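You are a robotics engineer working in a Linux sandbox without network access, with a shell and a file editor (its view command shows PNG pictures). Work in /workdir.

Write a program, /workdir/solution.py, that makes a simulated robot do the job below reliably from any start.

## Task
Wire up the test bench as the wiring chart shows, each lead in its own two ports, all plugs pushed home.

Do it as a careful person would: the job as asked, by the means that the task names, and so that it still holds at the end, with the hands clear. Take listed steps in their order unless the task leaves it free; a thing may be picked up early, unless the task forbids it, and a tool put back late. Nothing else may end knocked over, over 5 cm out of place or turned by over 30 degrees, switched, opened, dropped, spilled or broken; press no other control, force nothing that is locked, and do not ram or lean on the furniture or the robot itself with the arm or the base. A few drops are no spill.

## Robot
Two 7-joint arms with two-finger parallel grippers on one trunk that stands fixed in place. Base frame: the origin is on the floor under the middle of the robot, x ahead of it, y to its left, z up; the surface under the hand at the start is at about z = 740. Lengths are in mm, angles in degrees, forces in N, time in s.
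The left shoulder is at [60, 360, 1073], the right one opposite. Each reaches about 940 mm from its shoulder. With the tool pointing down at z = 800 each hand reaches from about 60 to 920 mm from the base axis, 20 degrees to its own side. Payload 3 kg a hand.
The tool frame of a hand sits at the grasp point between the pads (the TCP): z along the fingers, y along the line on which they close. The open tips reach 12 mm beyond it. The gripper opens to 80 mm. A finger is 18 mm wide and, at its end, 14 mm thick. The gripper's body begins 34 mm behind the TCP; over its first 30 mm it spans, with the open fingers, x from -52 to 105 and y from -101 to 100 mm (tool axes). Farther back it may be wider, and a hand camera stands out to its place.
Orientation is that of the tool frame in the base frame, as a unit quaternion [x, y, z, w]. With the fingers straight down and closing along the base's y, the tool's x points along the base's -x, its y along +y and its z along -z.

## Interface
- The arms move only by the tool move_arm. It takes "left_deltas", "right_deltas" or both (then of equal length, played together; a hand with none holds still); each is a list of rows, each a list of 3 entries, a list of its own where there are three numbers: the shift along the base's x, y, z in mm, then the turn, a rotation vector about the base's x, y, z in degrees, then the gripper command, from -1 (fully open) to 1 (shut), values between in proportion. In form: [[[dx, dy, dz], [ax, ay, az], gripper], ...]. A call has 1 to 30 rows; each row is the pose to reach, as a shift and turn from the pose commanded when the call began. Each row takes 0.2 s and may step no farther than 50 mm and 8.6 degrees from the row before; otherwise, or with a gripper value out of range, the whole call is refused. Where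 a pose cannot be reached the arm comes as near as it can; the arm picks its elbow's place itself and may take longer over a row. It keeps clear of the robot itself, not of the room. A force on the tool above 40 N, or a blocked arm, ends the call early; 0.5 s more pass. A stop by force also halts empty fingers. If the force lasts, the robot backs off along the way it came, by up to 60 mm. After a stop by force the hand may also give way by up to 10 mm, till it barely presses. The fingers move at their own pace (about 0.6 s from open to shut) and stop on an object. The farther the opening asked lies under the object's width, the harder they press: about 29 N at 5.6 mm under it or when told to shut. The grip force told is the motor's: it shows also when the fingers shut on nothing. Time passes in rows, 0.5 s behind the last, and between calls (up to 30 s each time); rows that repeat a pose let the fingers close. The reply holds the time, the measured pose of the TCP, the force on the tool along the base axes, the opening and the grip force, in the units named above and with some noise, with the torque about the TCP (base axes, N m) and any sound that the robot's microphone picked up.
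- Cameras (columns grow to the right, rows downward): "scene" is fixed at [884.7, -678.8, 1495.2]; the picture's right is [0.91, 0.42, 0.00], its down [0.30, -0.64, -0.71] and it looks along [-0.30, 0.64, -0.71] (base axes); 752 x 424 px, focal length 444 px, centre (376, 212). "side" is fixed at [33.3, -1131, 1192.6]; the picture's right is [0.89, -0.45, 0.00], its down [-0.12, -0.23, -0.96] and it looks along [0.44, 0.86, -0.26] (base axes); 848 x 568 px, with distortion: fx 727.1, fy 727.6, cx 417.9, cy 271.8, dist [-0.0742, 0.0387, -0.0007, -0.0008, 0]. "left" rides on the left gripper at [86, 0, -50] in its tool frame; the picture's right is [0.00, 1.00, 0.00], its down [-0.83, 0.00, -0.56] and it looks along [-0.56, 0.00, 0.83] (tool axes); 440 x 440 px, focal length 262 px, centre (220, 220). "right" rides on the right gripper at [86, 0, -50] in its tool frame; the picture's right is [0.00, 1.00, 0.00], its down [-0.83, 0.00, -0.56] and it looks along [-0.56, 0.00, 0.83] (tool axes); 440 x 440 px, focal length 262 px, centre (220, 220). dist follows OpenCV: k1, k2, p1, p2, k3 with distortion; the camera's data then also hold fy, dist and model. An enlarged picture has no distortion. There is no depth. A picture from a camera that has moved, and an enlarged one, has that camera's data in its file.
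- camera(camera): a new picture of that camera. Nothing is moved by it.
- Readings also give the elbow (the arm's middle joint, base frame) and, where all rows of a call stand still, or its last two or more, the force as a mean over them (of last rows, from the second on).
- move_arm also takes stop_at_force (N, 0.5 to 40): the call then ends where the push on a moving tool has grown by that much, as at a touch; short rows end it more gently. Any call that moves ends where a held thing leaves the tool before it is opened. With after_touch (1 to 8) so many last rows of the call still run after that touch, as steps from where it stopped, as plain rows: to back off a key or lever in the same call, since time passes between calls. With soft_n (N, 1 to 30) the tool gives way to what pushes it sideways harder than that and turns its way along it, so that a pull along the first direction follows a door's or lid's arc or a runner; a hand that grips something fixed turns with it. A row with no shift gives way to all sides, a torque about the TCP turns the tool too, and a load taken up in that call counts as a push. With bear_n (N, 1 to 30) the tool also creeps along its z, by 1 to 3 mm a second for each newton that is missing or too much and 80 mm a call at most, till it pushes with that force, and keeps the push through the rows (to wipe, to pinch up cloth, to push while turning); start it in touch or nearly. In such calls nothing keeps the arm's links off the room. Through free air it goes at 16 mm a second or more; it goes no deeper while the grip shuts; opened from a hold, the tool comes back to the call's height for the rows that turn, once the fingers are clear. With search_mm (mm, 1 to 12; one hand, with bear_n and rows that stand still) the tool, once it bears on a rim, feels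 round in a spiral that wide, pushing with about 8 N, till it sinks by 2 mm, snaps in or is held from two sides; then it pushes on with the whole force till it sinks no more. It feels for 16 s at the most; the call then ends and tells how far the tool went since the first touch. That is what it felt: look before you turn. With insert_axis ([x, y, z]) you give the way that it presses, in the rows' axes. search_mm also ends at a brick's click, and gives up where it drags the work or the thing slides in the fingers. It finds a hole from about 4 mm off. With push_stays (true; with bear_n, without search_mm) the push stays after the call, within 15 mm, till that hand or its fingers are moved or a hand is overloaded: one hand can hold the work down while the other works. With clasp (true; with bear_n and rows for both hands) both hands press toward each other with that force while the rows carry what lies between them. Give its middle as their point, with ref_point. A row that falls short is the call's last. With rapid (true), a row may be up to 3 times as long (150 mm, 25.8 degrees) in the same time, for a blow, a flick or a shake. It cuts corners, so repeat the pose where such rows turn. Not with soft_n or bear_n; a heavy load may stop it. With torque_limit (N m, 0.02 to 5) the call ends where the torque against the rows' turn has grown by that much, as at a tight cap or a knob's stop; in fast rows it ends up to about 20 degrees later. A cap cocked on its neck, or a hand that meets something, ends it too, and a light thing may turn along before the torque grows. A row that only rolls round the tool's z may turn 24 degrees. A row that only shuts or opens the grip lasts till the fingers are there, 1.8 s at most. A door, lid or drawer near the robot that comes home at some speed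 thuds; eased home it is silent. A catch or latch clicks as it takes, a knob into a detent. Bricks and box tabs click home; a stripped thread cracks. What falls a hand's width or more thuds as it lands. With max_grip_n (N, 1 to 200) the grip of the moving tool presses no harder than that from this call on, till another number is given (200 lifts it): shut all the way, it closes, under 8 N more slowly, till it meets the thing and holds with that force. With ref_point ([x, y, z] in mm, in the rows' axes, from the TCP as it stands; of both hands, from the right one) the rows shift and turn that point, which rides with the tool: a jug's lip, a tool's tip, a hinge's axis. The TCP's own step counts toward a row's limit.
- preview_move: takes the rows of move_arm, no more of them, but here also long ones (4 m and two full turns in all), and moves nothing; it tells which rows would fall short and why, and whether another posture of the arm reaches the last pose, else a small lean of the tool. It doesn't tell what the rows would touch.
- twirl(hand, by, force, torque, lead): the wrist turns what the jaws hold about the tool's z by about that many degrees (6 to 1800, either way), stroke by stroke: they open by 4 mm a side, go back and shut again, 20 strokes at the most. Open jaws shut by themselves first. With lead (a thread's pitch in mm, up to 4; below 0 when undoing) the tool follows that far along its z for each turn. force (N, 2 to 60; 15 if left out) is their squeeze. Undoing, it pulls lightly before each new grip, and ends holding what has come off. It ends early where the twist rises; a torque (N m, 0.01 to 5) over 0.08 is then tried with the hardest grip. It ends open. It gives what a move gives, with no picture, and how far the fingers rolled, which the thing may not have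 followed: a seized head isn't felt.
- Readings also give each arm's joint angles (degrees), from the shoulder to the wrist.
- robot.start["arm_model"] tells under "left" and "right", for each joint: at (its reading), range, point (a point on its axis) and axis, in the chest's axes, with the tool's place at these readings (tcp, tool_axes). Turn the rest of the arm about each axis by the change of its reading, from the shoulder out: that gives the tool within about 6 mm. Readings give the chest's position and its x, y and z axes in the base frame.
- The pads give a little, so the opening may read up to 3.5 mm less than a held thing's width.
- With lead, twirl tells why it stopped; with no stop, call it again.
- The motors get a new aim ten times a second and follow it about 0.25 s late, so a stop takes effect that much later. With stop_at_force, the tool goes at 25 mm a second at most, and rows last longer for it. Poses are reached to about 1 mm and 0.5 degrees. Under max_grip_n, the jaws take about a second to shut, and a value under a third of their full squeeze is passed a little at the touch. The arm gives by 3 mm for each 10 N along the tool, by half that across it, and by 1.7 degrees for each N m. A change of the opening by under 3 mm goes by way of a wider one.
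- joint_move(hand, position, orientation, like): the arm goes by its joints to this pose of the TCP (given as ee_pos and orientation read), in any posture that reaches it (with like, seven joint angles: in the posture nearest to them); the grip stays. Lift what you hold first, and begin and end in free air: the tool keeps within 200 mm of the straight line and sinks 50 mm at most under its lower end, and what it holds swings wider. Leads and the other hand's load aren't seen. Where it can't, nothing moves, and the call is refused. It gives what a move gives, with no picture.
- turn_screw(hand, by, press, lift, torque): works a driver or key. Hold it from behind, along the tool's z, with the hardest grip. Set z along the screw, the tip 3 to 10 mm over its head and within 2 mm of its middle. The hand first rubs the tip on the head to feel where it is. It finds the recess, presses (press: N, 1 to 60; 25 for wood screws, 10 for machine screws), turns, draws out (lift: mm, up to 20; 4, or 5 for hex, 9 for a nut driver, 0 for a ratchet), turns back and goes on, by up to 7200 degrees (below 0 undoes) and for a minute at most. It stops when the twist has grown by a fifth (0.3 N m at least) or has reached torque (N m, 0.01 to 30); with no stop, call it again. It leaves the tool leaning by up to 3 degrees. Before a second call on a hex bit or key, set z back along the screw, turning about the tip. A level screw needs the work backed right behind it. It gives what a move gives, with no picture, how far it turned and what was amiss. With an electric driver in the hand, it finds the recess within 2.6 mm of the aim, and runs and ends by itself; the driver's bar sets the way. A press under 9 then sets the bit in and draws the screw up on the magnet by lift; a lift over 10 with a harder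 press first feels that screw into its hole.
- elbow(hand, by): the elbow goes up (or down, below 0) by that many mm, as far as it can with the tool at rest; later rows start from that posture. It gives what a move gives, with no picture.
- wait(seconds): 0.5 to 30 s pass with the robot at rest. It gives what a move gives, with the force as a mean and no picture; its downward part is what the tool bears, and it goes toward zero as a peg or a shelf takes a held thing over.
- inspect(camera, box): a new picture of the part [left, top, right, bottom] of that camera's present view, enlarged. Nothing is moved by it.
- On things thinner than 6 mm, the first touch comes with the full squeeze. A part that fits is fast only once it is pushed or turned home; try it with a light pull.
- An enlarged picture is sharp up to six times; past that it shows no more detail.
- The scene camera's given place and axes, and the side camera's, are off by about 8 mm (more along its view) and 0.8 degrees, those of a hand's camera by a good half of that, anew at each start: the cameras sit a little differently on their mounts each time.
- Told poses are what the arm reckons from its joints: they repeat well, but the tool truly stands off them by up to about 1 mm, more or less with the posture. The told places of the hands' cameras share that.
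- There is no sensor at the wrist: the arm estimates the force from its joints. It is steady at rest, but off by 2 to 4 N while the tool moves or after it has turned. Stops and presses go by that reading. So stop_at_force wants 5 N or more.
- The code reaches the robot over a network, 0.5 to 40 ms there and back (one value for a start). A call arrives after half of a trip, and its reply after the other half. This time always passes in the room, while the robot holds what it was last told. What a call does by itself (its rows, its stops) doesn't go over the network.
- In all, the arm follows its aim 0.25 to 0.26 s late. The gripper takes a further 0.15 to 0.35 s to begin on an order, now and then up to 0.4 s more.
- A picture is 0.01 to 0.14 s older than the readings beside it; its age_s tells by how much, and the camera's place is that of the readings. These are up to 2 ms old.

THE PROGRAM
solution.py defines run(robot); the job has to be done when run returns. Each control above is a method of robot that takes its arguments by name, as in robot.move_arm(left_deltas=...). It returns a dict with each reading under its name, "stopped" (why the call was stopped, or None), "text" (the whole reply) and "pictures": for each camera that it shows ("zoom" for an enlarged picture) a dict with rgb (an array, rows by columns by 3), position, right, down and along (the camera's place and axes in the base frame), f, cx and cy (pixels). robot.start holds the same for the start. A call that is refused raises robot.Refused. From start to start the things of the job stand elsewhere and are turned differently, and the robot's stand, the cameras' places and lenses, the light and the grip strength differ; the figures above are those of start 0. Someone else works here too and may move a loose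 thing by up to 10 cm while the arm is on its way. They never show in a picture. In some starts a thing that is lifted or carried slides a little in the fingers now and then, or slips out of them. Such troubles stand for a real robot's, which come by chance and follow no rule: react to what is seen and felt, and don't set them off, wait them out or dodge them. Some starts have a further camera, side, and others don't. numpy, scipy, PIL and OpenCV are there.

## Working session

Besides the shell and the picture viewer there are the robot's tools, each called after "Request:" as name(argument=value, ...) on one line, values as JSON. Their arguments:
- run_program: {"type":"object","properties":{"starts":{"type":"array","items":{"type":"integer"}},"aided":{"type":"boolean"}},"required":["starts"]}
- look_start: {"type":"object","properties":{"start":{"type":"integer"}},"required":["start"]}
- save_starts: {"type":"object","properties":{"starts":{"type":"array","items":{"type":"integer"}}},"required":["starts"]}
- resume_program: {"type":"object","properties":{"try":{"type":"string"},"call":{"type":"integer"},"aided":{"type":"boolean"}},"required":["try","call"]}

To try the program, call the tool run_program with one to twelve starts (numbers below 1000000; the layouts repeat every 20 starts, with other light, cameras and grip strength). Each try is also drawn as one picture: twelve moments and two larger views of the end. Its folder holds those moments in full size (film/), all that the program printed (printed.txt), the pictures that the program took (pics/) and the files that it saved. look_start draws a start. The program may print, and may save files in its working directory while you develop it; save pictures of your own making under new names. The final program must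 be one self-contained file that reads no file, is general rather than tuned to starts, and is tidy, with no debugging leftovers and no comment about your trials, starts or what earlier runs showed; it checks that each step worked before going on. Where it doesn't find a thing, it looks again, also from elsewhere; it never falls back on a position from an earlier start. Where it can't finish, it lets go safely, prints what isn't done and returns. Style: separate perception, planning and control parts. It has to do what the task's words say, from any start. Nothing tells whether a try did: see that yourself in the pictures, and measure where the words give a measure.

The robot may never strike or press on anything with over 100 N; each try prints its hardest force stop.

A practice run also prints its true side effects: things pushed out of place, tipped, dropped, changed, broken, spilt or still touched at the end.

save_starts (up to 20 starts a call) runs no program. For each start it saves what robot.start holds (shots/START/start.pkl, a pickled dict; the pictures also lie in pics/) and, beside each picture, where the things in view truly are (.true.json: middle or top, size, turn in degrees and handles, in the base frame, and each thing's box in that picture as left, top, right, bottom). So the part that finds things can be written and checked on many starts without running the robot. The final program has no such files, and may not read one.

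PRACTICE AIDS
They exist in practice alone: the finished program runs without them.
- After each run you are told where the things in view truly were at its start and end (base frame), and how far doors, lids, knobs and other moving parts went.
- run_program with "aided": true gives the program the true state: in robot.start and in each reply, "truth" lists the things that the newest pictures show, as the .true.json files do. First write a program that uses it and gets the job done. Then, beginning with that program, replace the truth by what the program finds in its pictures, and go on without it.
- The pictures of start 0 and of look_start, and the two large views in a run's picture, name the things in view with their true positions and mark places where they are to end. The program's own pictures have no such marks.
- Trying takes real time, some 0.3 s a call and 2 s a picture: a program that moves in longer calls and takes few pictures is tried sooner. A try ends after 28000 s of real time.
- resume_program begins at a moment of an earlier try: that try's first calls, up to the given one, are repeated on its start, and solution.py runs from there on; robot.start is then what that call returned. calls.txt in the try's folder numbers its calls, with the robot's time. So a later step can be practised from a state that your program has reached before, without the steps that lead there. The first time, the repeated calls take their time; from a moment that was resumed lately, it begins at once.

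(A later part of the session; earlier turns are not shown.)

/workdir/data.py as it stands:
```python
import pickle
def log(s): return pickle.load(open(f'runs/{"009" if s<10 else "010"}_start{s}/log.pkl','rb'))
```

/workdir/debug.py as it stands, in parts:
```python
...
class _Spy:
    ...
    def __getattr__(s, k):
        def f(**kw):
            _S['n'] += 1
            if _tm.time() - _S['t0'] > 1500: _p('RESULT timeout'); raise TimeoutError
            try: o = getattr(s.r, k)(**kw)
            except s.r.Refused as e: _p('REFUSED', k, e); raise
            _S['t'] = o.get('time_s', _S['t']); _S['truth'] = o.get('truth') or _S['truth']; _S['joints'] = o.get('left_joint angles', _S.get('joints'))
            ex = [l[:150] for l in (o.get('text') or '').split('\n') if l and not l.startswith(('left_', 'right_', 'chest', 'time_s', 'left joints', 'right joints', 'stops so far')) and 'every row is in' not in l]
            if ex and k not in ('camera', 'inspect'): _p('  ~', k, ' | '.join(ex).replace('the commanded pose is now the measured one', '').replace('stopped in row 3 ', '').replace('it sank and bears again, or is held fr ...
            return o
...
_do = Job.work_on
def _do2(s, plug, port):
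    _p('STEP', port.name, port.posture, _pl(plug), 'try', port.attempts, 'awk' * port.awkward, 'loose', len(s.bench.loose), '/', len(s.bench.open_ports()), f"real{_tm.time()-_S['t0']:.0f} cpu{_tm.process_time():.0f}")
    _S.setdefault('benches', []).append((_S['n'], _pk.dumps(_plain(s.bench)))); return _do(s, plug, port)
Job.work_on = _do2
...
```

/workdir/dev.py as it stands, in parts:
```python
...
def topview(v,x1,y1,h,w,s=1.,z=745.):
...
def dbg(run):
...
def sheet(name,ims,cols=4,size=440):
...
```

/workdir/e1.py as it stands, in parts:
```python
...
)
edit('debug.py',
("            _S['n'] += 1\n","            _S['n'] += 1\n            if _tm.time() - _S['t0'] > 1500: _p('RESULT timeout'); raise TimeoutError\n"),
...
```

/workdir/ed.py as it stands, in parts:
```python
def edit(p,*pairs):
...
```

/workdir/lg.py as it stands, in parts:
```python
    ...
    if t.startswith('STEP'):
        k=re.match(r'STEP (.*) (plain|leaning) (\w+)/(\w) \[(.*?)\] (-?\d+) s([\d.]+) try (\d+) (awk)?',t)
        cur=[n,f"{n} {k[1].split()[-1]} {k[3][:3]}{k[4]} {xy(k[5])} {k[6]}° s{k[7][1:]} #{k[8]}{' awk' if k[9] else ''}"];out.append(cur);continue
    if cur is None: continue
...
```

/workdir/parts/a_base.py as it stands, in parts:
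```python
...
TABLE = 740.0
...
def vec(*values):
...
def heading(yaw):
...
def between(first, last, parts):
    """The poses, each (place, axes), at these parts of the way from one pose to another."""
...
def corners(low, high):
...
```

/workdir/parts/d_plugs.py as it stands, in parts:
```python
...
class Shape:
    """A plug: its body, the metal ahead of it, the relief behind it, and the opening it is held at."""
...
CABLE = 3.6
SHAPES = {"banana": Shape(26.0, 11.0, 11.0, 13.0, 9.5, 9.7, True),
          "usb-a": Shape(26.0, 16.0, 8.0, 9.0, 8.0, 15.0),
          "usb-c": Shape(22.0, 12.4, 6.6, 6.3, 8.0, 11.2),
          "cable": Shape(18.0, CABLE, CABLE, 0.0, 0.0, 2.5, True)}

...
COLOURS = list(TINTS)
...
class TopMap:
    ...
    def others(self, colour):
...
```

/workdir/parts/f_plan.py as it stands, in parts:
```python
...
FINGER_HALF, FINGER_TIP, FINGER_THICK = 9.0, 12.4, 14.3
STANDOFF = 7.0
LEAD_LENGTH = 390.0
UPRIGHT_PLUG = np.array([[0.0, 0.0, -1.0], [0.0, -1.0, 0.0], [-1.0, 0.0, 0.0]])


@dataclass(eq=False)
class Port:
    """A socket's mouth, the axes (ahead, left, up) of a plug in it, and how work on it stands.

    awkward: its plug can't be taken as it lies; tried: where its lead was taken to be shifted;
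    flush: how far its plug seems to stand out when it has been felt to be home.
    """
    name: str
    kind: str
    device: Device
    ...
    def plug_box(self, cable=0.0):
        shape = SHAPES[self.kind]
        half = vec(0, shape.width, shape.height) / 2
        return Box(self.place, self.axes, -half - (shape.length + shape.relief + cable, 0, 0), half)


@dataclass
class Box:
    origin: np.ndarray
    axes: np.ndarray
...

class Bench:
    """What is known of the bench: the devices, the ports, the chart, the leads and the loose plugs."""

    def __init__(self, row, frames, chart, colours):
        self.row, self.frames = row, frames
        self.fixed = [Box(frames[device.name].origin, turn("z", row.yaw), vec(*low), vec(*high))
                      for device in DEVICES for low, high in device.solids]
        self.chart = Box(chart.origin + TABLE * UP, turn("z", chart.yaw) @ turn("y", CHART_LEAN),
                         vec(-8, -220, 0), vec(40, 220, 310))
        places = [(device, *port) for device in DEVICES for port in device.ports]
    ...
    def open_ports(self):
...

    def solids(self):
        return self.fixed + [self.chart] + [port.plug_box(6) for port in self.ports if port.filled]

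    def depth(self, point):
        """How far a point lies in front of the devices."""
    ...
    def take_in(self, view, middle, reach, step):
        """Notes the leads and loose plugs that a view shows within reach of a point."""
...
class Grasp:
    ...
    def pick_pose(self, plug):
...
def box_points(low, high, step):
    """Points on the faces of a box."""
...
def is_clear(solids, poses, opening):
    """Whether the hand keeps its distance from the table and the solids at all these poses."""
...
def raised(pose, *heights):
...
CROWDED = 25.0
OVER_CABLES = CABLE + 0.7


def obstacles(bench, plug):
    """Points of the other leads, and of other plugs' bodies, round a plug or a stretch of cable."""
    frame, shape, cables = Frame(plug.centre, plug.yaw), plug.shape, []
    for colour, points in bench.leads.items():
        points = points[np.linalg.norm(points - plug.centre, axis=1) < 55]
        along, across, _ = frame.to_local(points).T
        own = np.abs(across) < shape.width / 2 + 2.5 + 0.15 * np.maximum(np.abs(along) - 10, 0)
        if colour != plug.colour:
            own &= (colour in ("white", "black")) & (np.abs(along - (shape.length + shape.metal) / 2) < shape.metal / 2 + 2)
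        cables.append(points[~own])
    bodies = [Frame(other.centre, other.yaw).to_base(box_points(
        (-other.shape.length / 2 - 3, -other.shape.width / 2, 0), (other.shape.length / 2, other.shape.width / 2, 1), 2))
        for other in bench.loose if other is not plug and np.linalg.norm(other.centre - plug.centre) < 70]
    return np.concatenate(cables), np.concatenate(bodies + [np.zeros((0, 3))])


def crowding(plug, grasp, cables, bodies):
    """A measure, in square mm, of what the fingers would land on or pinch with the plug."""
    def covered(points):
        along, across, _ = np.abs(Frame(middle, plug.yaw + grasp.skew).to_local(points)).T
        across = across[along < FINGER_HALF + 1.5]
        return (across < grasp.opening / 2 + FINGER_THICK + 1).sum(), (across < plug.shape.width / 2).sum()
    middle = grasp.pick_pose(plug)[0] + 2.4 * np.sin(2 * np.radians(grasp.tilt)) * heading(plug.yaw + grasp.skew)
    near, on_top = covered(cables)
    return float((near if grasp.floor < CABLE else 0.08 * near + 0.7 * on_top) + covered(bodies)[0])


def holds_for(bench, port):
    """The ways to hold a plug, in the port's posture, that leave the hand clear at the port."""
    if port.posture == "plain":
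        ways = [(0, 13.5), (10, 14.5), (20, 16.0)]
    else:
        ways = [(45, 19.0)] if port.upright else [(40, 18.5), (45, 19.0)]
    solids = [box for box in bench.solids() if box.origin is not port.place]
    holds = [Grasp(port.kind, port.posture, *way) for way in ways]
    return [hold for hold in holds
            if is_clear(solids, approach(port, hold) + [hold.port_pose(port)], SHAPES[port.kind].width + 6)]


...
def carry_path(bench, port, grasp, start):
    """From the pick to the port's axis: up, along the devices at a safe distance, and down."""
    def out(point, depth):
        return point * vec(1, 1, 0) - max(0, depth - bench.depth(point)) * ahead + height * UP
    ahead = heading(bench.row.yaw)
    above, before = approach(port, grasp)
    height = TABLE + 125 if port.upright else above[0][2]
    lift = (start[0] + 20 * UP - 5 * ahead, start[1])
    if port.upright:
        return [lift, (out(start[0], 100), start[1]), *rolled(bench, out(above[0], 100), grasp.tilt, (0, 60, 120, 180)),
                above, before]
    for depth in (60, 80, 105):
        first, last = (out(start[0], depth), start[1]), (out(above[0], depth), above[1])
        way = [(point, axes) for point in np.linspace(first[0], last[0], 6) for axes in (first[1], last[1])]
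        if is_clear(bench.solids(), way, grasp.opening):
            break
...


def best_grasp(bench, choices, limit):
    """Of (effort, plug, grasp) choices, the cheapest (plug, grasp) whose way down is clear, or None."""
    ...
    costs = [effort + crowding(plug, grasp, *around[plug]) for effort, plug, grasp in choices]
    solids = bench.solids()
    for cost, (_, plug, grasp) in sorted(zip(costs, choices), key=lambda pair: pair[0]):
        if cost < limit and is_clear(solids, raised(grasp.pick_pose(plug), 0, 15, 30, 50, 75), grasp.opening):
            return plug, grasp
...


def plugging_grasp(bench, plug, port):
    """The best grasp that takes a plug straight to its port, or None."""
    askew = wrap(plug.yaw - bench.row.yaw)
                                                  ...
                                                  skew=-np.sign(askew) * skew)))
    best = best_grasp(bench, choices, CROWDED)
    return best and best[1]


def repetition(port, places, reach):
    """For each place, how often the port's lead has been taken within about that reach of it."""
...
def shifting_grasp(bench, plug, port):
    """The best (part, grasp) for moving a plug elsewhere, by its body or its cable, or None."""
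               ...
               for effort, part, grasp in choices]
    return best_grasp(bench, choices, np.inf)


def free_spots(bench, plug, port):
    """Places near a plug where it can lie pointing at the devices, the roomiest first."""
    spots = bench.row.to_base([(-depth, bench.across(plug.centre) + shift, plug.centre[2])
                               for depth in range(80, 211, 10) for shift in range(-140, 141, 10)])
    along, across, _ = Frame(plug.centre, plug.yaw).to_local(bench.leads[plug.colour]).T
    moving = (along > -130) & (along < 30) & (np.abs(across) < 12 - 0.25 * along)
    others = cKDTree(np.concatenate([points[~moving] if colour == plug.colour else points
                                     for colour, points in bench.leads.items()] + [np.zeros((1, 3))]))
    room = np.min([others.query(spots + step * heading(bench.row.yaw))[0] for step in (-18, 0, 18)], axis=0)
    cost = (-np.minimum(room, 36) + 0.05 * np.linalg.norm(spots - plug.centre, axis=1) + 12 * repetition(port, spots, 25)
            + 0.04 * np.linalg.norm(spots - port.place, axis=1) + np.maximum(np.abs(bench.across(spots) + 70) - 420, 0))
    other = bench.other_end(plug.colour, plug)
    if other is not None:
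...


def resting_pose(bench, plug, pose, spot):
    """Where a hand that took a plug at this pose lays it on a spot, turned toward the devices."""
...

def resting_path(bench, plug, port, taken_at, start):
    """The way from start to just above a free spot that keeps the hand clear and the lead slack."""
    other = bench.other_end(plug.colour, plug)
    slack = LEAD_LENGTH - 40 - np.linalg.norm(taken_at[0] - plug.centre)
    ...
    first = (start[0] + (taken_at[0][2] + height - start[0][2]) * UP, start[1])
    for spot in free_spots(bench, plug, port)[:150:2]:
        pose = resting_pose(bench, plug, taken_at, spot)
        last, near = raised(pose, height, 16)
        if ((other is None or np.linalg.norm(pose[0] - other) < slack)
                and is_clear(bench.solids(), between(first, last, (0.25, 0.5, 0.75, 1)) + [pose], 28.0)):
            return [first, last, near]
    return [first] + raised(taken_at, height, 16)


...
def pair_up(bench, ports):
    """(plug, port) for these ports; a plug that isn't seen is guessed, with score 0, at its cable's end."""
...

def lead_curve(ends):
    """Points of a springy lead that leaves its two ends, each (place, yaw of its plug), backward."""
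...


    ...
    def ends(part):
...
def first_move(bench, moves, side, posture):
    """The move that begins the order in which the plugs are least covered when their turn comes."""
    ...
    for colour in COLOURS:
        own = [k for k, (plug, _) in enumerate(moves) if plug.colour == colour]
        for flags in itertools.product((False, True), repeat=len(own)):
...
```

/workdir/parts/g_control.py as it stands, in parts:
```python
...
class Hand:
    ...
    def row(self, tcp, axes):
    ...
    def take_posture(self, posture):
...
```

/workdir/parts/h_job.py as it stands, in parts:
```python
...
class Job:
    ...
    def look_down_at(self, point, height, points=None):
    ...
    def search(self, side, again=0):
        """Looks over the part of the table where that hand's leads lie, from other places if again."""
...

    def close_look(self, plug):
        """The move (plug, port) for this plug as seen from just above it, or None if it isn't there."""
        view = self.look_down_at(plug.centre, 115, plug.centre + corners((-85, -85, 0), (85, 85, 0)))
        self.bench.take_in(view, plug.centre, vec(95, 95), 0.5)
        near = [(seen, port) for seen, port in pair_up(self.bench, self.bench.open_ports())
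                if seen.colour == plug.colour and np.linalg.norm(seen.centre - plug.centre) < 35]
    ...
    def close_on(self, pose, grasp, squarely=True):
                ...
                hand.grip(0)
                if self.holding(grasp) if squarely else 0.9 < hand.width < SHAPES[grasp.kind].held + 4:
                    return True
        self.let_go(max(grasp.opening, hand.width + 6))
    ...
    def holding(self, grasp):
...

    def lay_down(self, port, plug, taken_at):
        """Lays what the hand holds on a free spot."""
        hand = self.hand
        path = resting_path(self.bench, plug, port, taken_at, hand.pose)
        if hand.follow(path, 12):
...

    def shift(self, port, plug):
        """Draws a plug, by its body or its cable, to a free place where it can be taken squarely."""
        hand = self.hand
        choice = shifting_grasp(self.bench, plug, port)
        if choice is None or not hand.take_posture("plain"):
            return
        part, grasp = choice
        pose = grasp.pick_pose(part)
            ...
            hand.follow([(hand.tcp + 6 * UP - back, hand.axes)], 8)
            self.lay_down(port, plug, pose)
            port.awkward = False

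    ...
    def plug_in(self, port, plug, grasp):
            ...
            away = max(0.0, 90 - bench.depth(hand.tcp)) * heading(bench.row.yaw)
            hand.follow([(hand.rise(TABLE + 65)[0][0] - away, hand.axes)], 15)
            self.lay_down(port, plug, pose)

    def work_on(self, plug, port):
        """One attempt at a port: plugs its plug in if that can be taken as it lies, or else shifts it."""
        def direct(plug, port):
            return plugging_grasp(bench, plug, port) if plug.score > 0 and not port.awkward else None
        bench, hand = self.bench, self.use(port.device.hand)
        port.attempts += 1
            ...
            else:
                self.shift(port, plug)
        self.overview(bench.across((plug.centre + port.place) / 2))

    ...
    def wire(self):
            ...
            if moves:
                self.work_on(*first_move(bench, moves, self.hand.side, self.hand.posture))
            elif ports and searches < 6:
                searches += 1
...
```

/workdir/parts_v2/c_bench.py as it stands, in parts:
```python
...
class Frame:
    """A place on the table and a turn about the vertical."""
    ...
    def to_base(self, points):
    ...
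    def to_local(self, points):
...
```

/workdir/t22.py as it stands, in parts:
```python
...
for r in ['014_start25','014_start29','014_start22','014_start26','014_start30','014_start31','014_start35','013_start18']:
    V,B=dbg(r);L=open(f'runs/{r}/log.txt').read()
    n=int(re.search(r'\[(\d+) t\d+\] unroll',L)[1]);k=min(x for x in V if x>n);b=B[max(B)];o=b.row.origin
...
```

View /workdir/start0/pics/000_scene.png

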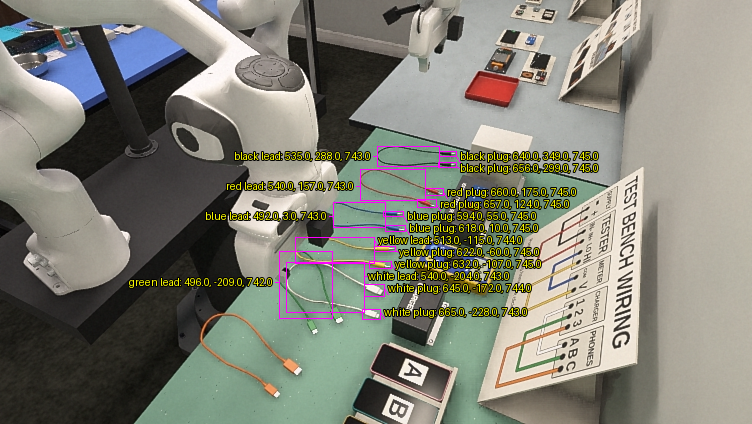

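```bash
cd /workdir && cp -r parts parts_v3 && cat ed.py && python3 - <<'EOF'
s=open('parts/f_plan.py').read()
i=s.index('def lead_curve(ends):')
new='''def springy_curve(first, last, length, side, held):
    """The least bent curve of that length which leaves first backward, turns to one side and ends at last.

    It ends pointing ahead if that end is held. The lead keeps part of the hairpin shape that it came in.
    """
    count = 20
    hairpin = side * np.pi * np.clip(((np.arange(count) + 0.5) / count - 0.5) / 0.3 + 0.5, 0, 1)
    bends = np.diff(np.eye(count), axis=0)
    clamps = np.r_[4.0, np.zeros(count - 2), 4.0 * held]
    stiffness = bends.T @ bends + np.diag(clamps)
    pull = clamps * hairpin + 0.45 * bends.T @ bends @ hairpin
    angles, link = hairpin.copy(), length / count
    for _ in range(25):
        links = -link * np.c_[np.cos(angles), np.sin(angles)]
        slopes = np.array([-links[:, 1], links[:, 0]])
        system = np.block([[stiffness + 0.05 * np.eye(count), slopes.T], [slopes, -1e-3 * np.eye(2)]])
        step = np.linalg.solve(system, np.r_[pull - stiffness @ angles, (last - first)[:2] - links.sum(0)])[:count]
        angles += step * 0.4 / max(0.4, np.abs(step).max())
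    return first[:2] + np.cumsum(np.repeat(links / 4, 4, axis=0), axis=0)


class Lead:
    """Foresees where a lead will lie once some of the moves of its plugs are made."""

    def __init__(self, bench, colour, moves):
        self.row, self.colour = bench.row, colour
        self.ends = ([(None, port) for port in bench.ports if port.filled and port.colour == colour]
                     + [(plug, port) for plug, port in moves if plug.colour == colour])
        self.side = 1
        if len(self.ends) == 2 and len(bench.leads[colour]):
            seen = cKDTree(bench.leads[colour][:, :2])
            self.side = min((1, -1), key=lambda side: np.minimum(seen.query(self.curve([], side=side)[:, :2])[0], 30).sum())

    def curve(self, done, part=1.0, side=None):
        """The lead's points, from its first end on, with the plugs for these ports that part of the way there."""
        places, length, held = [], LEAD_LENGTH + 20, []
        for plug, port in self.ends:
            seat = self.row.to_local(port.place) - (vec(11, 60, 0) if port.upright else vec(25, 0, 0))
            share = 1.0 if plug is None else part * (port in done)
            places.append(seat if plug is None else share * seat + (1 - share) * self.row.to_local(plug.centre))
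            length -= share * port.upright * LOOP_LENGTH
            held.append(share > 0)
        way = -1 if held == [False, True] else 1
        length = max(length, 1.1 * np.linalg.norm(places[1] - places[0]))
        points = springy_curve(*places[::way], length, way * (side or self.side), all(held))[::way]
        return self.row.to_base(np.insert(points, 2, TABLE + 5, axis=1))

    def seen_from(self, port, done, part=1.0):
        """The foreseen points that could lie on the plug for a port: not those next to it along its own lead."""
        if len(self.ends) < 2:
            return np.zeros((0, 3))
        points = self.curve(done, part)
        return points[32:] if port is self.ends[0][1] else points[:-32] if port is self.ends[1][1] else points


def cover(points, plug, reach):
    """From 0 to 1, how closely a lead's points lie to the part of a plug where it is taken."""
    along, across, _ = Frame(plug.centre, plug.yaw).to_local(points).T
    return 1 / (1 + (np.hypot(np.maximum(np.abs(along + 5) - 11, 0), across).min(initial=999) / reach) ** 4)


def lead_cover(bench, lead, moves, done):
    """How much a lead covers, or has swept over, the plug of each move once its plugs are in these ports."""
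    if not done:
        return np.array([cover(bench.leads[lead.colour], plug, 14) * (plug.colour != lead.colour) for plug, _ in moves])
    covers = np.array([cover(lead.seen_from(port, done), plug, 22) for plug, port in moves])
    for part in (0.33, 0.66):
        swept = [lead.seen_from(port, done, part) for _, port in moves]
        covers = np.maximum(covers, [0.35 * cover(points[bench.depth(points) > 110], plug, 22)
                                     for points, (plug, _) in zip(swept, moves)])
    return covers


def work_order(bench, moves, side, posture):
    """The moves in the order in which the plugs are least covered when their turn comes."""
    count = len(moves)
    bits, states = 1 << np.arange(count), np.arange(1 << count)
    made = (states[:, None] & bits) > 0
    upright = np.array([port.upright for _, port in moves])
    costs = 0.4 * np.outer(made[:, upright].sum(1), ~upright)
    costs[0] += [0.3 * max(port.attempts - 3, 0) + 0.3 * (plug.score == 0) for plug, port in moves]
    for colour in COLOURS:
        lead, own = Lead(bench, colour, moves), [k for k, (plug, _) in enumerate(moves) if plug.colour == colour]
        for flags in itertools.product((False, True), repeat=len(own)):
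            done = [moves[k][1] for k, flag in zip(own, flags) if flag]
            costs[(made[:, own] == flags).all(1)] += lead_cover(bench, lead, moves, done)
        for k, j in itertools.permutations(own, 2):
            costs[:, k] += 9 * (upright[k] & ~made[:, j])
    modes = [(port.device.hand, port.posture) for _, port in moves]
    change = np.array([[0.12 * (a[0] != b[0]) + 0.05 * (a[1] != b[1]) for b in modes] for a in modes + [(side, posture)]])
    rest, options = np.zeros((2, len(states), count))
    for level in reversed(range(count)):
        now = states[made.sum(1) == level]
        options[now] = np.where(made[now], np.inf, costs[now] + 0.95 * rest[now[:, None] | bits, np.arange(count)])
        rest[now] = (options[now, None] + change[:-1]).min(2)
    order = []
    while len(order) < count:
        order.append(int((options[bits[order].sum()] + change[order[-1] if order else -1]).argmin()))
    return [moves[k] for k in order]


def outlook(bench, order, port, count):
    """What will be in the way of a port's plug once the first count moves of an order are made."""
    done = [other for _, other in order[:count]]
    points = [Lead(bench, colour, order).seen_from(port, done) for colour in {other.colour for other in done}]
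    return Outlook(np.concatenate(points), [other.loop_box() for other in done if other.upright])


def in_the_way(bench, order):
    """(plug, port, outlook) for a plug that has to be shifted before the first move shuts it in, or None."""
    for rank, (plug, port) in enumerate(order):
        if rank and plug.score > 0 and len(port.tried) < 2:
            soon = outlook(bench, order, port, 1)
            if cover(soon.points, plug, 22) > 0.3 or (soon.solids and not plugging_grasp(bench, plug, port, soon.solids)):
                later = outlook(bench, order, port, rank)
                return plug, port, Outlook(np.r_[soon.points, later.points], later.solids)
    return None
'''
s=s[:i]+new
open('parts/f_plan.py','w').write(s)
EOF
python3 - <<'EOF'
import sys; sys.path.insert(0,'/workdir')
from ed import edit
edit('f',
("LEAD_LENGTH = 390.0\n","LEAD_LENGTH, LOOP_LENGTH = 390.0, 150.0\n"),
('''        return Box(self.place, self.axes, -half - (shape.length + shape.relief + cable, 0, 0), half)
''','''        return Box(self.place, self.axes, -half - (shape.length + shape.relief + cable, 0, 0), half)

    def loop_box(self):
        """The room that the lead of an upright plug takes as it arches down to the table."""
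        return Box(self.place, self.axes, vec(-88, -5, -9), vec(20, 70, 96))
'''),
('''class Bench:
''','''@dataclass
class Outlook:
    """The points of leads, and the solids, that are yet to come onto the bench."""
    points: np.ndarray = field(default_factory=lambda: np.zeros((0, 3)))
    solids: list = field(default_factory=list)


class Bench:
'''),
('''    def solids(self):
        return self.fixed + [self.chart] + [port.plug_box(6) for port in self.ports if port.filled]
''','''    def solids(self, loops=True):
        filled = [port for port in self.ports if port.filled]
        return (self.fixed + [self.chart] + [port.plug_box(6) for port in filled]
                + [port.loop_box() for port in filled if port.upright and loops])
'''),
("[box for box in bench.solids() if box.origin is not port.place]","[box for box in bench.solids(loops=False) if box.origin is not port.place]"),
('''    """Points of the other leads, and of other plugs' bodies, round a plug or a stretch of cable."""
    frame, shape, cables = Frame(plug.centre, plug.yaw), plug.shape, []
''','''    """Points round a plug or a stretch of cable: of other cables flat on the table, and of higher things."""
    frame, shape, flat, high = Frame(plug.centre, plug.yaw), plug.shape, [], []
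'''),
('''        cables.append(points[~own])
    bodies = [Frame(other.centre, other.yaw).to_base(box_points(
        (-other.shape.length / 2 - 3, -other.shape.width / 2, 0), (other.shape.length / 2, other.shape.width / 2, 1), 2))
        for other in bench.loose if other is not plug and np.linalg.norm(other.centre - plug.centre) < 70]
    return np.concatenate(cables), np.concatenate(bodies + [np.zeros((0, 3))])
''','''        hanging = np.zeros(len(points), bool)
        for port in bench.ports:
            if port.filled and port.colour == colour:
                hanging |= np.linalg.norm(points - port.place, axis=1) < HANGING
        flat.append(points[~own & ~hanging])
        high.append(points[~own & hanging])
    for other in bench.loose:
        if other is not plug and np.linalg.norm(other.centre - plug.centre) < 70:
            half = vec(other.shape.length, other.shape.width, 0) / 2
            high.append(Frame(other.centre, other.yaw).to_base(box_points(-half - (3, 0, 1), half, 2)))
    return np.concatenate(flat), np.concatenate(high)
'''),
("OVER_CABLES = CABLE + 0.7\n","OVER_CABLES = CABLE + 0.7\nHANGING = 150.0\n"),
("def crowding(plug, grasp, cables, bodies):","def crowding(plug, grasp, flat, high):"),
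('''        return (across < grasp.opening / 2 + FINGER_THICK + 1).sum(), (across < plug.shape.width / 2).sum()
''','''        return vec(*((across < limit).sum() for limit in (half + FINGER_THICK + 1, half, plug.shape.width / 2)))
    half = grasp.opening / 2
'''),
('''    near, on_top = covered(cables)
    return float((near if grasp.floor < CABLE else 0.08 * near + 0.7 * on_top) + covered(bodies)[0])
''','''    return float(covered(flat) @ ((0.8, 1.5, 0) if grasp.floor < CABLE else (0.08, 0, 2.5)) + covered(high) @ (1, 2, 0))
'''),
('''def best_grasp(bench, choices, limit):''','''def best_grasp(bench, choices, limit, solids):'''),
('''    solids = bench.solids()
    for cost, (_, plug''','''    for cost, (_, plug'''),
('''def plugging_grasp(bench, plug, port):
    """The best grasp that takes a plug straight to its port, or None."""''','''def plugging_grasp(bench, plug, port, coming=()):
    """The best grasp that takes a plug straight to its port, clear of coming solids too, or None."""'''),
("best_grasp(bench, choices, CROWDED)","best_grasp(bench, choices, CROWDED, bench.solids() + list(coming))"),
("best_grasp(bench, choices, np.inf)","best_grasp(bench, choices, np.inf, bench.solids())"),
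("        if is_clear(bench.solids(), way, grasp.opening):","        if is_clear(bench.solids(loops=False), way, grasp.opening):"),
)
EOF
grep -n "UPRIGHT_PLUG =" parts/f_plan.py
```

```text
def edit(p,*pairs):
    p='/workdir/'+(p if '.' in p else [f for f in __import__('glob').glob('parts/*.py',root_dir='/workdir') if f[6]==p][0])
    s=open(p).read()
    for a,b in pairs:
        assert s.count(a)==1,(s.count(a),a)
        s=s.replace(a,b)
    open(p,'w').write(s)
10:UPRIGHT_PLUG = np.array([[0.0, 0.0, -1.0], [0.0, -1.0, 0.0], [-1.0, 0.0, 0.0]])
```

```bash
cd /workdir && python3 - <<'EOF'
import sys; sys.path.insert(0,'/workdir')
from ed import edit
edit('f',
('''def free_spots(bench, plug, port):
    """Places near a plug where it can lie pointing at the devices, the roomiest first."""
    spots = bench.row.to_base([(-depth, bench.across(plug.centre) + shift, plug.centre[2])
                               for depth in range(80, 211, 10) for shift in range(-140, 141, 10)])
''','''def free_spots(bench, plug, port, coming):
    """Places near a plug where it can lie pointing at the devices, the roomiest first."""
    spots = bench.row.to_base([(-depth, bench.across(plug.centre) + shift, plug.centre[2])
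                               for depth in range(70, 211, 10) for shift in range(-140, 141, 10)])
'''),
('''    others = cKDTree(np.concatenate([points[~moving] if colour == plug.colour else points
                                     for colour, points in bench.leads.items()] + [np.zeros((1, 3))]))
    room = np.min([others.query(spots + step * heading(bench.row.yaw))[0] for step in (-18, 0, 18)], axis=0)
    cost = (-np.minimum(room, 36) + 0.05 * np.linalg.norm(spots - plug.centre, axis=1) + 12 * repetition(port, spots, 25)
            + 0.04 * np.linalg.norm(spots - port.place, axis=1) + np.maximum(np.abs(bench.across(spots) + 70) - 420, 0))
''','''    lying = np.concatenate([points[~moving] if colour == plug.colour else points for colour, points in bench.leads.items()])
    cost = (0.05 * np.linalg.norm(spots - plug.centre, axis=1) + 0.04 * np.linalg.norm(spots - port.place, axis=1)
            + 12 * repetition(port, spots, 25) + np.maximum(np.abs(bench.across(spots) + 70) - 420, 0)
            + (port.posture == "leaning") * np.maximum(-40 - bench.across(spots), 0))
    for points, wanted in ((lying, 34), (coming.points, 42)):
        tree = cKDTree(np.r_[points, np.zeros((1, 3))])
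        room = np.min([tree.query(spots + step * heading(bench.row.yaw))[0] for step in (-18, -4, 10)], axis=0)
        cost += np.maximum(wanted - room, 0)
'''),
('''def resting_path(bench, plug, port, taken_at, start):
    """The way from start to just above a free spot that keeps the hand clear and the lead slack."""
''','''def resting_path(bench, plug, port, taken_at, start, coming):
    """The way from start to just above a free spot that keeps the hand clear, now and later, and the lead slack."""
'''),
('''    for spot in free_spots(bench, plug, port)[:150:2]:
        pose = resting_pose(bench, plug, taken_at, spot)
        last, near = raised(pose, height, 16)
        if ((other is None or np.linalg.norm(pose[0] - other) < slack)
                and is_clear(bench.solids(), between(first, last, (0.25, 0.5, 0.75, 1)) + [pose], 28.0)):
''','''    solids, holds = bench.solids(), holds_for(bench, port)
    for spot in free_spots(bench, plug, port, coming)[:200]:
        pose = resting_pose(bench, plug, taken_at, spot)
        last, near = raised(pose, height, 16)
        picks = [hold.pick_pose(replace(plug, centre=spot, yaw=bench.row.yaw)) for hold in holds[:1]]
        if ((other is None or np.linalg.norm(pose[0] - other) < slack) and is_clear(solids + coming.solids, picks, 28.0)
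                and is_clear(solids, between(first, last, (0.25, 0.5, 0.75, 1)) + [pose], 28.0)):
'''),
)
edit('h',
('''    def lay_down(self, port, plug, taken_at):''','''    def lay_down(self, port, plug, taken_at, coming):'''),
("resting_path(self.bench, plug, port, taken_at, hand.pose)","resting_path(self.bench, plug, port, taken_at, hand.pose, coming)"),
('''    def shift(self, port, plug):
        """Draws a plug, by its body or its cable, to a free place where it can be taken squarely."""
        hand = self.hand
        choice = shifting_grasp(self.bench, plug, port)
        if choice is None or not hand.take_posture("plain"):
            return
''','''    def shift(self, port, plug, coming):
        """Draws a plug, by its body or its cable, to a free place where it can be taken squarely."""
        hand = self.hand
        choice = shifting_grasp(self.bench, plug, port) if hand.take_posture("plain") else None
        if choice is not None and np.linalg.norm(choice[0].centre - plug.centre) > 55:
            self.look_closely(plug.centre + 0.7 * (choice[0].centre - plug.centre))
            plug = min(self.bench.loose + [plug], key=lambda seen: np.linalg.norm(seen.centre - plug.centre) + 9 * (seen is plug))
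            choice = shifting_grasp(self.bench, plug, port)
        if choice is None:
            port.tried.append(plug.centre)
            return
'''),
('''            self.lay_down(port, plug, pose)
            port.awkward = False''','''            self.lay_down(port, plug, pose, coming)
            port.awkward = False'''),
('''hand.axes)], 15)
            self.lay_down(port, plug, pose)''','''hand.axes)], 15)
            self.lay_down(port, plug, pose, Outlook())'''),
('''    def close_look(self, plug):
        """The move (plug, port) for this plug as seen from just above it, or None if it isn't there."""
        view = self.look_down_at(plug.centre, 115, plug.centre + corners((-85, -85, 0), (85, 85, 0)))
        self.bench.take_in(view, plug.centre, vec(95, 95), 0.5)
''','''    def look_closely(self, point):
        view = self.look_down_at(point, 115, point + corners((-85, -85, 0), (85, 85, 0)))
        self.bench.take_in(view, point, vec(95, 95), 0.5)

    def close_look(self, plug):
        """The move (plug, port) for this plug as seen from just above it, or None if it isn't there."""
        self.look_closely(plug.centre)
'''),
('''    def work_on(self, plug, port):
        """One attempt at a port: plugs its plug in if that can be taken as it lies, or else shifts it."""
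        def direct(plug, port):
            return plugging_grasp(bench, plug, port) if plug.score > 0 and not port.awkward else None
''','''    def work_on(self, plug, port, coming=None):
        """Plugs a plug in if it can be taken as it lies and nothing is coming first, or else shifts it."""
        def direct(plug, port):
            return plugging_grasp(bench, plug, port) if plug.score > 0 and not port.awkward and not coming else None
'''),
("                self.shift(port, plug)\n","                self.shift(port, plug, coming or Outlook())\n"),
('''                self.work_on(*first_move(bench, moves, self.hand.side, self.hand.posture))
''','''                order = work_order(bench, moves, self.hand.side, self.hand.posture)
                self.work_on(*(in_the_way(bench, order) or order[0]))
'''),
('''                if self.holding(grasp) if squarely else 0.9 < hand.width < SHAPES[grasp.kind].held + 4:
''','''                if self.holding(grasp) if squarely else 0.9 < hand.width < SHAPES[grasp.kind].held + 1.1:
'''),
)
edit('d',('"cable": Shape(18.0, CABLE, CABLE, 0.0, 0.0, 2.5, True)','"cable": Shape(18.0, CABLE, CABLE, 0.0, 0.0, 2.0, True)'))
edit('debug.py',
("def _do2(s, plug, port):","def _do2(s, plug, port, coming=None):"),
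("'awk' * port.awkward,","'awk' * port.awkward + 'PRE' * bool(coming),"),
("return _do(s, plug, port)","return _do(s, plug, port, coming)"),
("if ex and k not in ('camera', 'inspect'):","if k in ('camera', 'inspect'): ex = [l for l in ex if 'heard' in l]\n            if ex:"),
)
edit('lg.py',("(awk)?',t)","(awk)?(PRE)?',t)"),("{' awk' if k[9] else ''}","{' awk' if k[9] else ''}{' PRE' if k[10] else ''}"))
EOF
cat > t29.py <<'EOF'
exec(open('/workdir/dev.py').read())
PAL=dict(black=(0,0,0),red=(255,0,0),blue=(0,0,255),yellow=(220,200,0),white=(170,170,170),green=(0,170,0),orange=(255,128,0))
def draw(b,extra=(),s=1.4):
    m=np.full((int(330/s),int(960/s),3),255,np.uint8)
    def uv(P): L=b.row.to_local(P);return (np.c_[420-L[...,1].reshape(-1),30-L[...,0].reshape(-1)]/s).round().astype(np.int32)
    for c,P in b.leads.items():
        u=uv(P);u=u[(u>=0).all(1)&(u[:,0]<m.shape[1])&(u[:,1]<m.shape[0])];m[u[:,1],u[:,0]]=PAL[c]
    for p in b.ports: cv2.circle(m,tuple(uv(p.place)[0].tolist()),4,PAL[p.colour],-1 if p.filled else 1)
    for c,P in extra:
        for u in uv(P)[::2]: cv2.circle(m,tuple(u.tolist()),1,(255,0,255) if c is None else PAL[c],-1)
    return m
if __name__=='__main__':
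  ims=[]
  for r in sys.argv[1:]:
    V,B=dbg(r);ns=sorted(B);b=B[ns[-1]]
    ims.append((r[4:],draw(b,[(None,Lead(b,c,[]).curve([])) for c in COLOURS if sum(p.filled and p.colour==c for p in b.ports)==2])))
    b=B[ns[0]]
    t=time.time();mv=pair_up(b,b.open_ports());o=work_order(b,mv,'left','plain');w=in_the_way(b,o)
    print(r,[p.name.split()[1] for _,p in o],w and w[1].name,f'{time.time()-t:.1f}')
    ims.append(('',draw(b,[(c,Lead(b,c,mv).curve(b.ports)) for c in COLOURS if len(Lead(b,c,mv).ends)==2])))
  sheet('a',ims,2,685)
EOF
python3 t29.py 014_start22 014_start26 014_start30 014_start35
```

```text
014_start22 ['2', 'B', 'A', '3', 'C', '1', '-', '+', 'IN+', 'LO', 'HI', 'IN-', 'COM', 'V'] None 4.1
014_start26 ['-', '+', 'IN+', 'LO', '2', '3', 'B', 'C', 'A', '1', 'HI', 'IN-', 'COM', 'V'] None 3.4
014_start30 ['IN+', 'LO', 'HI', '1', 'C', '2', 'B', 'A', '3', '-', '+', 'IN-', 'V', 'COM'] tester IN- 3.8
014_start35 ['-', '+', 'IN+', 'LO', 'HI', '2', '3', 'B', 'C', 'A', '1', 'IN-', 'V', 'COM'] None 3.6
```

View /workdir/v/a.png

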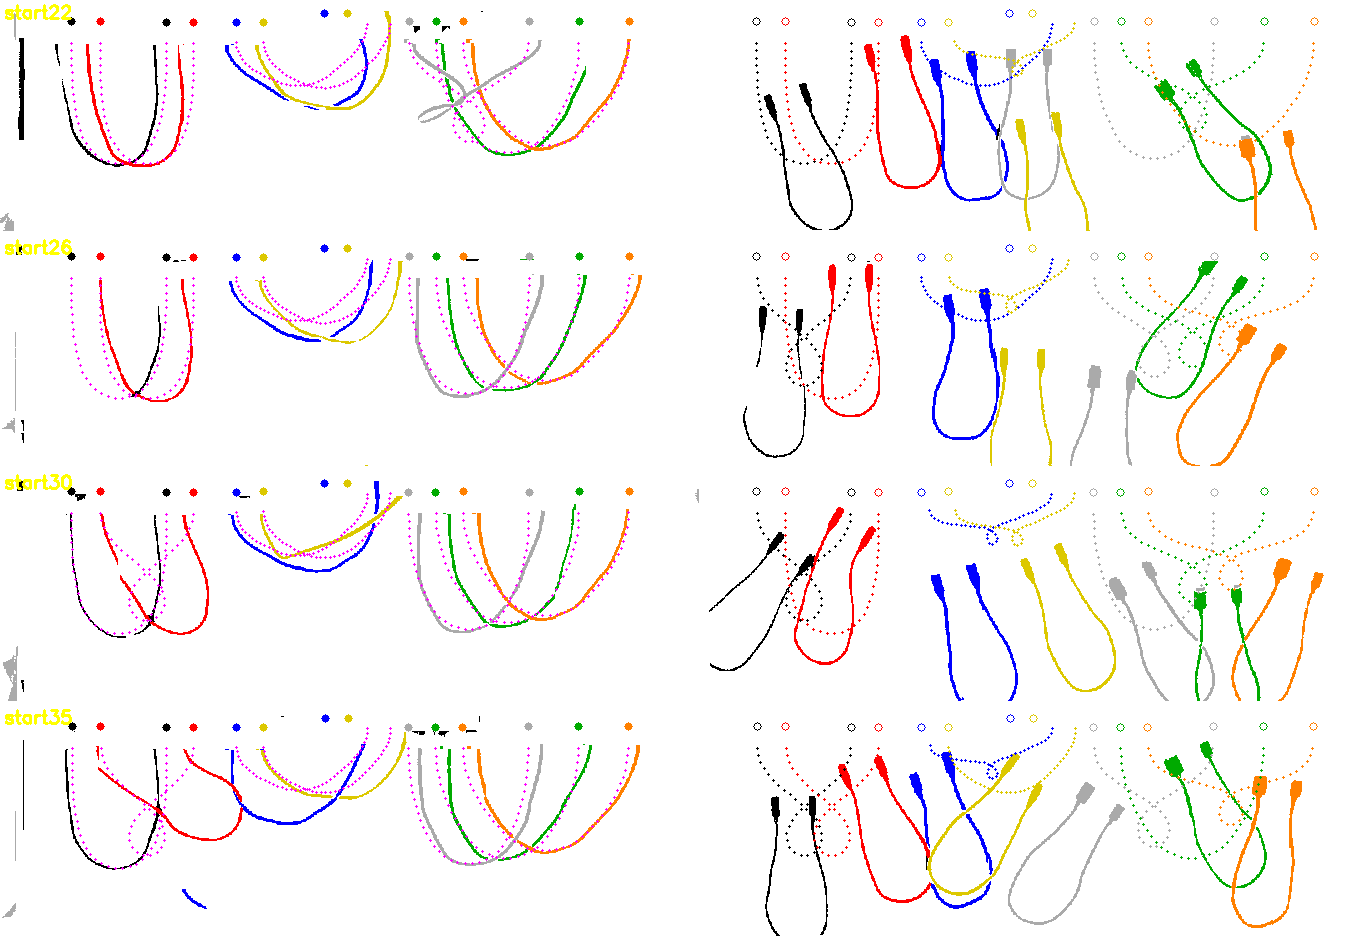

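```bash
cd /workdir && python3 - <<'EOF'
s=open('parts/f_plan.py').read()
i=s.index('class Lead:');j=s.index('def cover(points')
s=s[:i]+'''def foresee_lead(bench, colour, moves, done, part=1.0):
    """Where a lead will lie with the plugs for the done ports that part of the way there.

    For each move, the points that could lie on its plug: all but those next to it along its own lead.
    """
    ends = ([(None, port) for port in bench.ports if port.filled and port.colour == colour]
            + [(plug, port) for plug, port in moves if plug.colour == colour])
    if len(ends) < 2:
        return [np.zeros((0, 3))] * len(moves)
    ends.sort(key=lambda end: end[0] is not None and end[1] not in done)
    places, length = [], LEAD_LENGTH + 20
    for plug, port in ends:
        seat = bench.row.to_local(port.place) - (vec(11, 60, 0) if port.upright else vec(25, 0, 0))
        share = 1.0 if plug is None else part * (port in done)
        places.append(seat if plug is None else share * seat + (1 - share) * bench.row.to_local(plug.centre))
        length -= share * port.upright * LOOP_LENGTH
    (_, first), (_, last) = ends
    points = springy_curve(*places, max(length, 1.1 * np.linalg.norm(places[1] - places[0])),
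                           np.sign(bench.across(first.place) - bench.across(last.place)), share > 0)
    points = bench.row.to_base(np.insert(points, 2, TABLE + 5, axis=1))
    return [points[32:] if port is first else points[:-32] if port is last else points for _, port in moves]


'''+s[j:]
open('parts/f_plan.py','w').write(s)
import sys; sys.path.insert(0,'/workdir')
from ed import edit
edit('f',
("390.0, 150.0","390.0, 130.0"),
('''def lead_cover(bench, lead, moves, done):''','''def lead_cover(bench, colour, moves, done):'''),
('''    if not done:
        return np.array([cover(bench.leads[lead.colour], plug, 14) * (plug.colour != lead.colour) for plug, _ in moves])
    covers = np.array([cover(lead.seen_from(port, done), plug, 22) for plug, port in moves])
    for part in (0.33, 0.66):
        swept = [lead.seen_from(port, done, part) for _, port in moves]
        covers = np.maximum(covers, [0.35 * cover(points[bench.depth(points) > 110], plug, 22)
                                     for points, (plug, _) in zip(swept, moves)])
    return covers
''','''    if not done:
        return np.array([cover(bench.leads[colour], plug, 14) * (plug.colour != colour) for plug, _ in moves])
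    return np.max([[weight * cover(points[bench.depth(points) > lying], plug, 22)
                    for points, (plug, _) in zip(foresee_lead(bench, colour, moves, done, part), moves)]
                   for part, weight, lying in ((1.0, 1.0, 0), (0.66, 0.35, 110), (0.33, 0.3, 110))], axis=0)
'''),
("        lead, own = Lead(bench, colour, moves), [k for","        own = [k for"),
("lead_cover(bench, lead, moves, done)","lead_cover(bench, colour, moves, done)"),
('''def outlook(bench, order, port, count):
    """What will be in the way of a port's plug once the first count moves of an order are made."""
    done = [other for _, other in order[:count]]
    points = [Lead(bench, colour, order).seen_from(port, done) for colour in {other.colour for other in done}]
    return Outlook(np.concatenate(points), [other.loop_box() for other in done if other.upright])
''','''def outlooks(bench, order, count):
    """For each move of an order, what will be in its way once the first count moves are made."""
    done = [port for _, port in order[:count]]
    leads = [foresee_lead(bench, colour, order, done) for colour in {port.colour for port in done}]
    return [Outlook(np.concatenate(points), [port.loop_box() for port in done if port.upright]) for points in zip(*leads)]
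'''),
('''    for rank, (plug, port) in enumerate(order):
        if rank and plug.score > 0 and len(port.tried) < 2:
            soon = outlook(bench, order, port, 1)
''','''    for rank, ((plug, port), soon) in enumerate(zip(order, outlooks(bench, order, 1))):
        if rank and plug.score > 0 and len(port.tried) < 2:
'''),
("later = outlook(bench, order, port, rank)","later = outlooks(bench, order, rank)[rank]"),
)
EOF
cat > t30.py <<'EOF'
# replay of logged steps with the present planner: direct grasp found? first move? pre-shift?
exec(open('/workdir/dev.py').read())
import re
for r in sys.argv[1:]:
    V,B=dbg(r);ns=sorted(B)[:-1];L=open(f'runs/{r}/log.txt').read();out=[]
    for n in ns[:20]:
        b=B[n];m=re.search(rf'\[{n} t\d+\] STEP (.*?) (plain|leaning) \w+/\w \[(.*?)\]',L)
        if not m: continue
        port=next(p for p in b.ports if p.name==m[1]);c=np.r_[[float(x) for x in m[3].split()],745]
        nxt=[k for k in sorted(B) if k>n][0]
        seg=L[m.end():];seg=seg[:seg.find('STEP')] if 'STEP' in seg else seg
        was='IN' if re.search(r'press_home .* True',seg) else 'sh' if 'lay_down' in seg else 'no'
        if 'pop' in seg: was+='POP'
        k=min(k for k in V if k>n);b.take_in(V[k][0],c,vec(95,95),.5)
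        near=[(p,q) for p,q in pair_up(b,b.open_ports()) if q.colour==port.colour and np.linalg.norm(p.centre-c)<35]
        if not near: out.append(f'{n}:none');continue
        p,q=min(near,key=lambda m:np.linalg.norm(m[0].centre-c))
        g=p.score>0 and plugging_grasp(b,p,q)
        if g and was=='IN': continue
        if g: out.append(f'{n}:{was}->direct f{g.floor} c{crowding(p,g,*obstacles(b,p)):.0f}');continue
        ch=shifting_grasp(b,p,q)
        out.append(f'{n}:{was}->'+(f'{ch[1].kind[0]}{"^" if ch[1].floor>2 else ""}{np.linalg.norm(ch[0].centre-p.centre):.0f} c{crowding(*ch,*obstacles(b,ch[0])):.0f}' if ch else 'NONE'))
    print(r[4:],' | '.join(out),flush=True)
EOF
(python3 t30.py 014_start22 014_start23 014_start24 014_start25 014_start26 > o1.txt 2>&1 &); python3 t30.py 014_start28 014_start29 014_start30 014_start31 014_start35; sleep 5; cat o1.txt
```

```text
start28 168:sh->c35 c53 | 212:sh->c127 c1 | 225:IN->b^0 c7 | 241:sh->c108 c0 | 255:sh->c93 c0 | 304:IN->c119 c0 | 337:no->direct f1.0 c2 | 348:no->direct f1.0 c0
start29 247:sh->b0 c4 | 262:INPOP->direct f1.0 c0 | 301:no->NONE | 306:no->NONE | 310:no->NONE | 314:no->NONE | 318:no->NONE
start30 210:sh->c41 c0
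start31 73:no->direct f1.0 c8 | 83:sh->c33 c1 | 223:no->direct f4.3 c7 | 234:sh->direct f4.3 c9 | 262:IN->b0 c8 | 298:shPOP->c118 c0 | 342:sh->c45 c0
start35 211:sh->c47 c0 | 260:sh->c99 c0
start22 211:sh->c104 c0 | 225:sh->c31 c0 | 273:sh->b0 c122
start23 200:sh->u0 c0 | 228:sh->c127 c0 | 241:IN->u0 c0 | 277:shPOP->NONE | 305:sh->b0 c295 | 319:sh->b^0 c388 | 332:sh->c123 c2 | 345:IN->c116 c5
start24 166:IN->c55 c0 | 196:shPOP->c92 c0 | 221:sh->c82 c131 | 267:shPOP->c59 c0 | 319:sh->b0 c1 | 354:sh->c107 c0
start25 181:shPOP->c46 c0 | 206:sh->c130 c5 | 237:sh->c54 c91 | 252:INPOP->direct f1.0 c9 | 319:no->direct f1.0 c0 | 324:sh->direct f1.0 c0 | 339:sh->c134 c0
```

```bash
cd /workdir && cat > t31.py <<'EOF'
# close looks of logged steps with the present planner's choice drawn
exec(open('/workdir/dev.py').read())
import re
ims=[]
for a in sys.argv[1:]:
    r,n=a.split(':');n=int(n);V,B=dbg(r);L=open(f'runs/{r}/log.txt').read()
    b=B[n];m=re.search(rf'\[{n} t\d+\] STEP (.*?) (plain|leaning) \w+/\w \[(.*?)\]',L)
    port=next(p for p in b.ports if p.name==m[1]);c=np.r_[[float(x) for x in m[3].split()],745]
    k=min(k for k in V if k>n);v=V[k][0];b.take_in(v,c,vec(95,95),.5)
    im=topview(v,c[0]+90,c[1]+90,360,360,.5).copy()
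    near=[(p,q) for p,q in pair_up(b,b.open_ports()) if q.colour==port.colour and np.linalg.norm(p.centre-c)<35]
    lab=f'{r[9:]}:{n} {port.name.split()[1]}'
    if near:
        p,q=min(near,key=lambda m:np.linalg.norm(m[0].centre-c));g=p.score>0 and plugging_grasp(b,p,q)
        ch=(p,g) if g else shifting_grasp(b,p,q);lab+=' dir' if g else ' shift'
        if ch:
            t,ax=ch[1].pick_pose(ch[0]);h=ch[1].opening/2
            for s in (1,-1):
                P=Frame(t,ch[0].yaw+ch[1].skew).to_base([(-9,s*h,0),(9,s*h,0),(9,s*(h+14),0),(-9,s*(h+14),0)])
                cv2.polylines(im,[np.c_[c[1]+90-P[:,1],c[0]+90-P[:,0]].__mul__(2).astype(np.int32)],True,(255,0,255),1)
    ims.append((lab,im))
sheet('a',ims,4,330)
EOF
python3 t31.py 014_start28:225 014_start28:304 014_start31:262 014_start23:241 014_start23:345 014_start24:166 014_start22:273 014_start24:221
```

```text
(no output)
```

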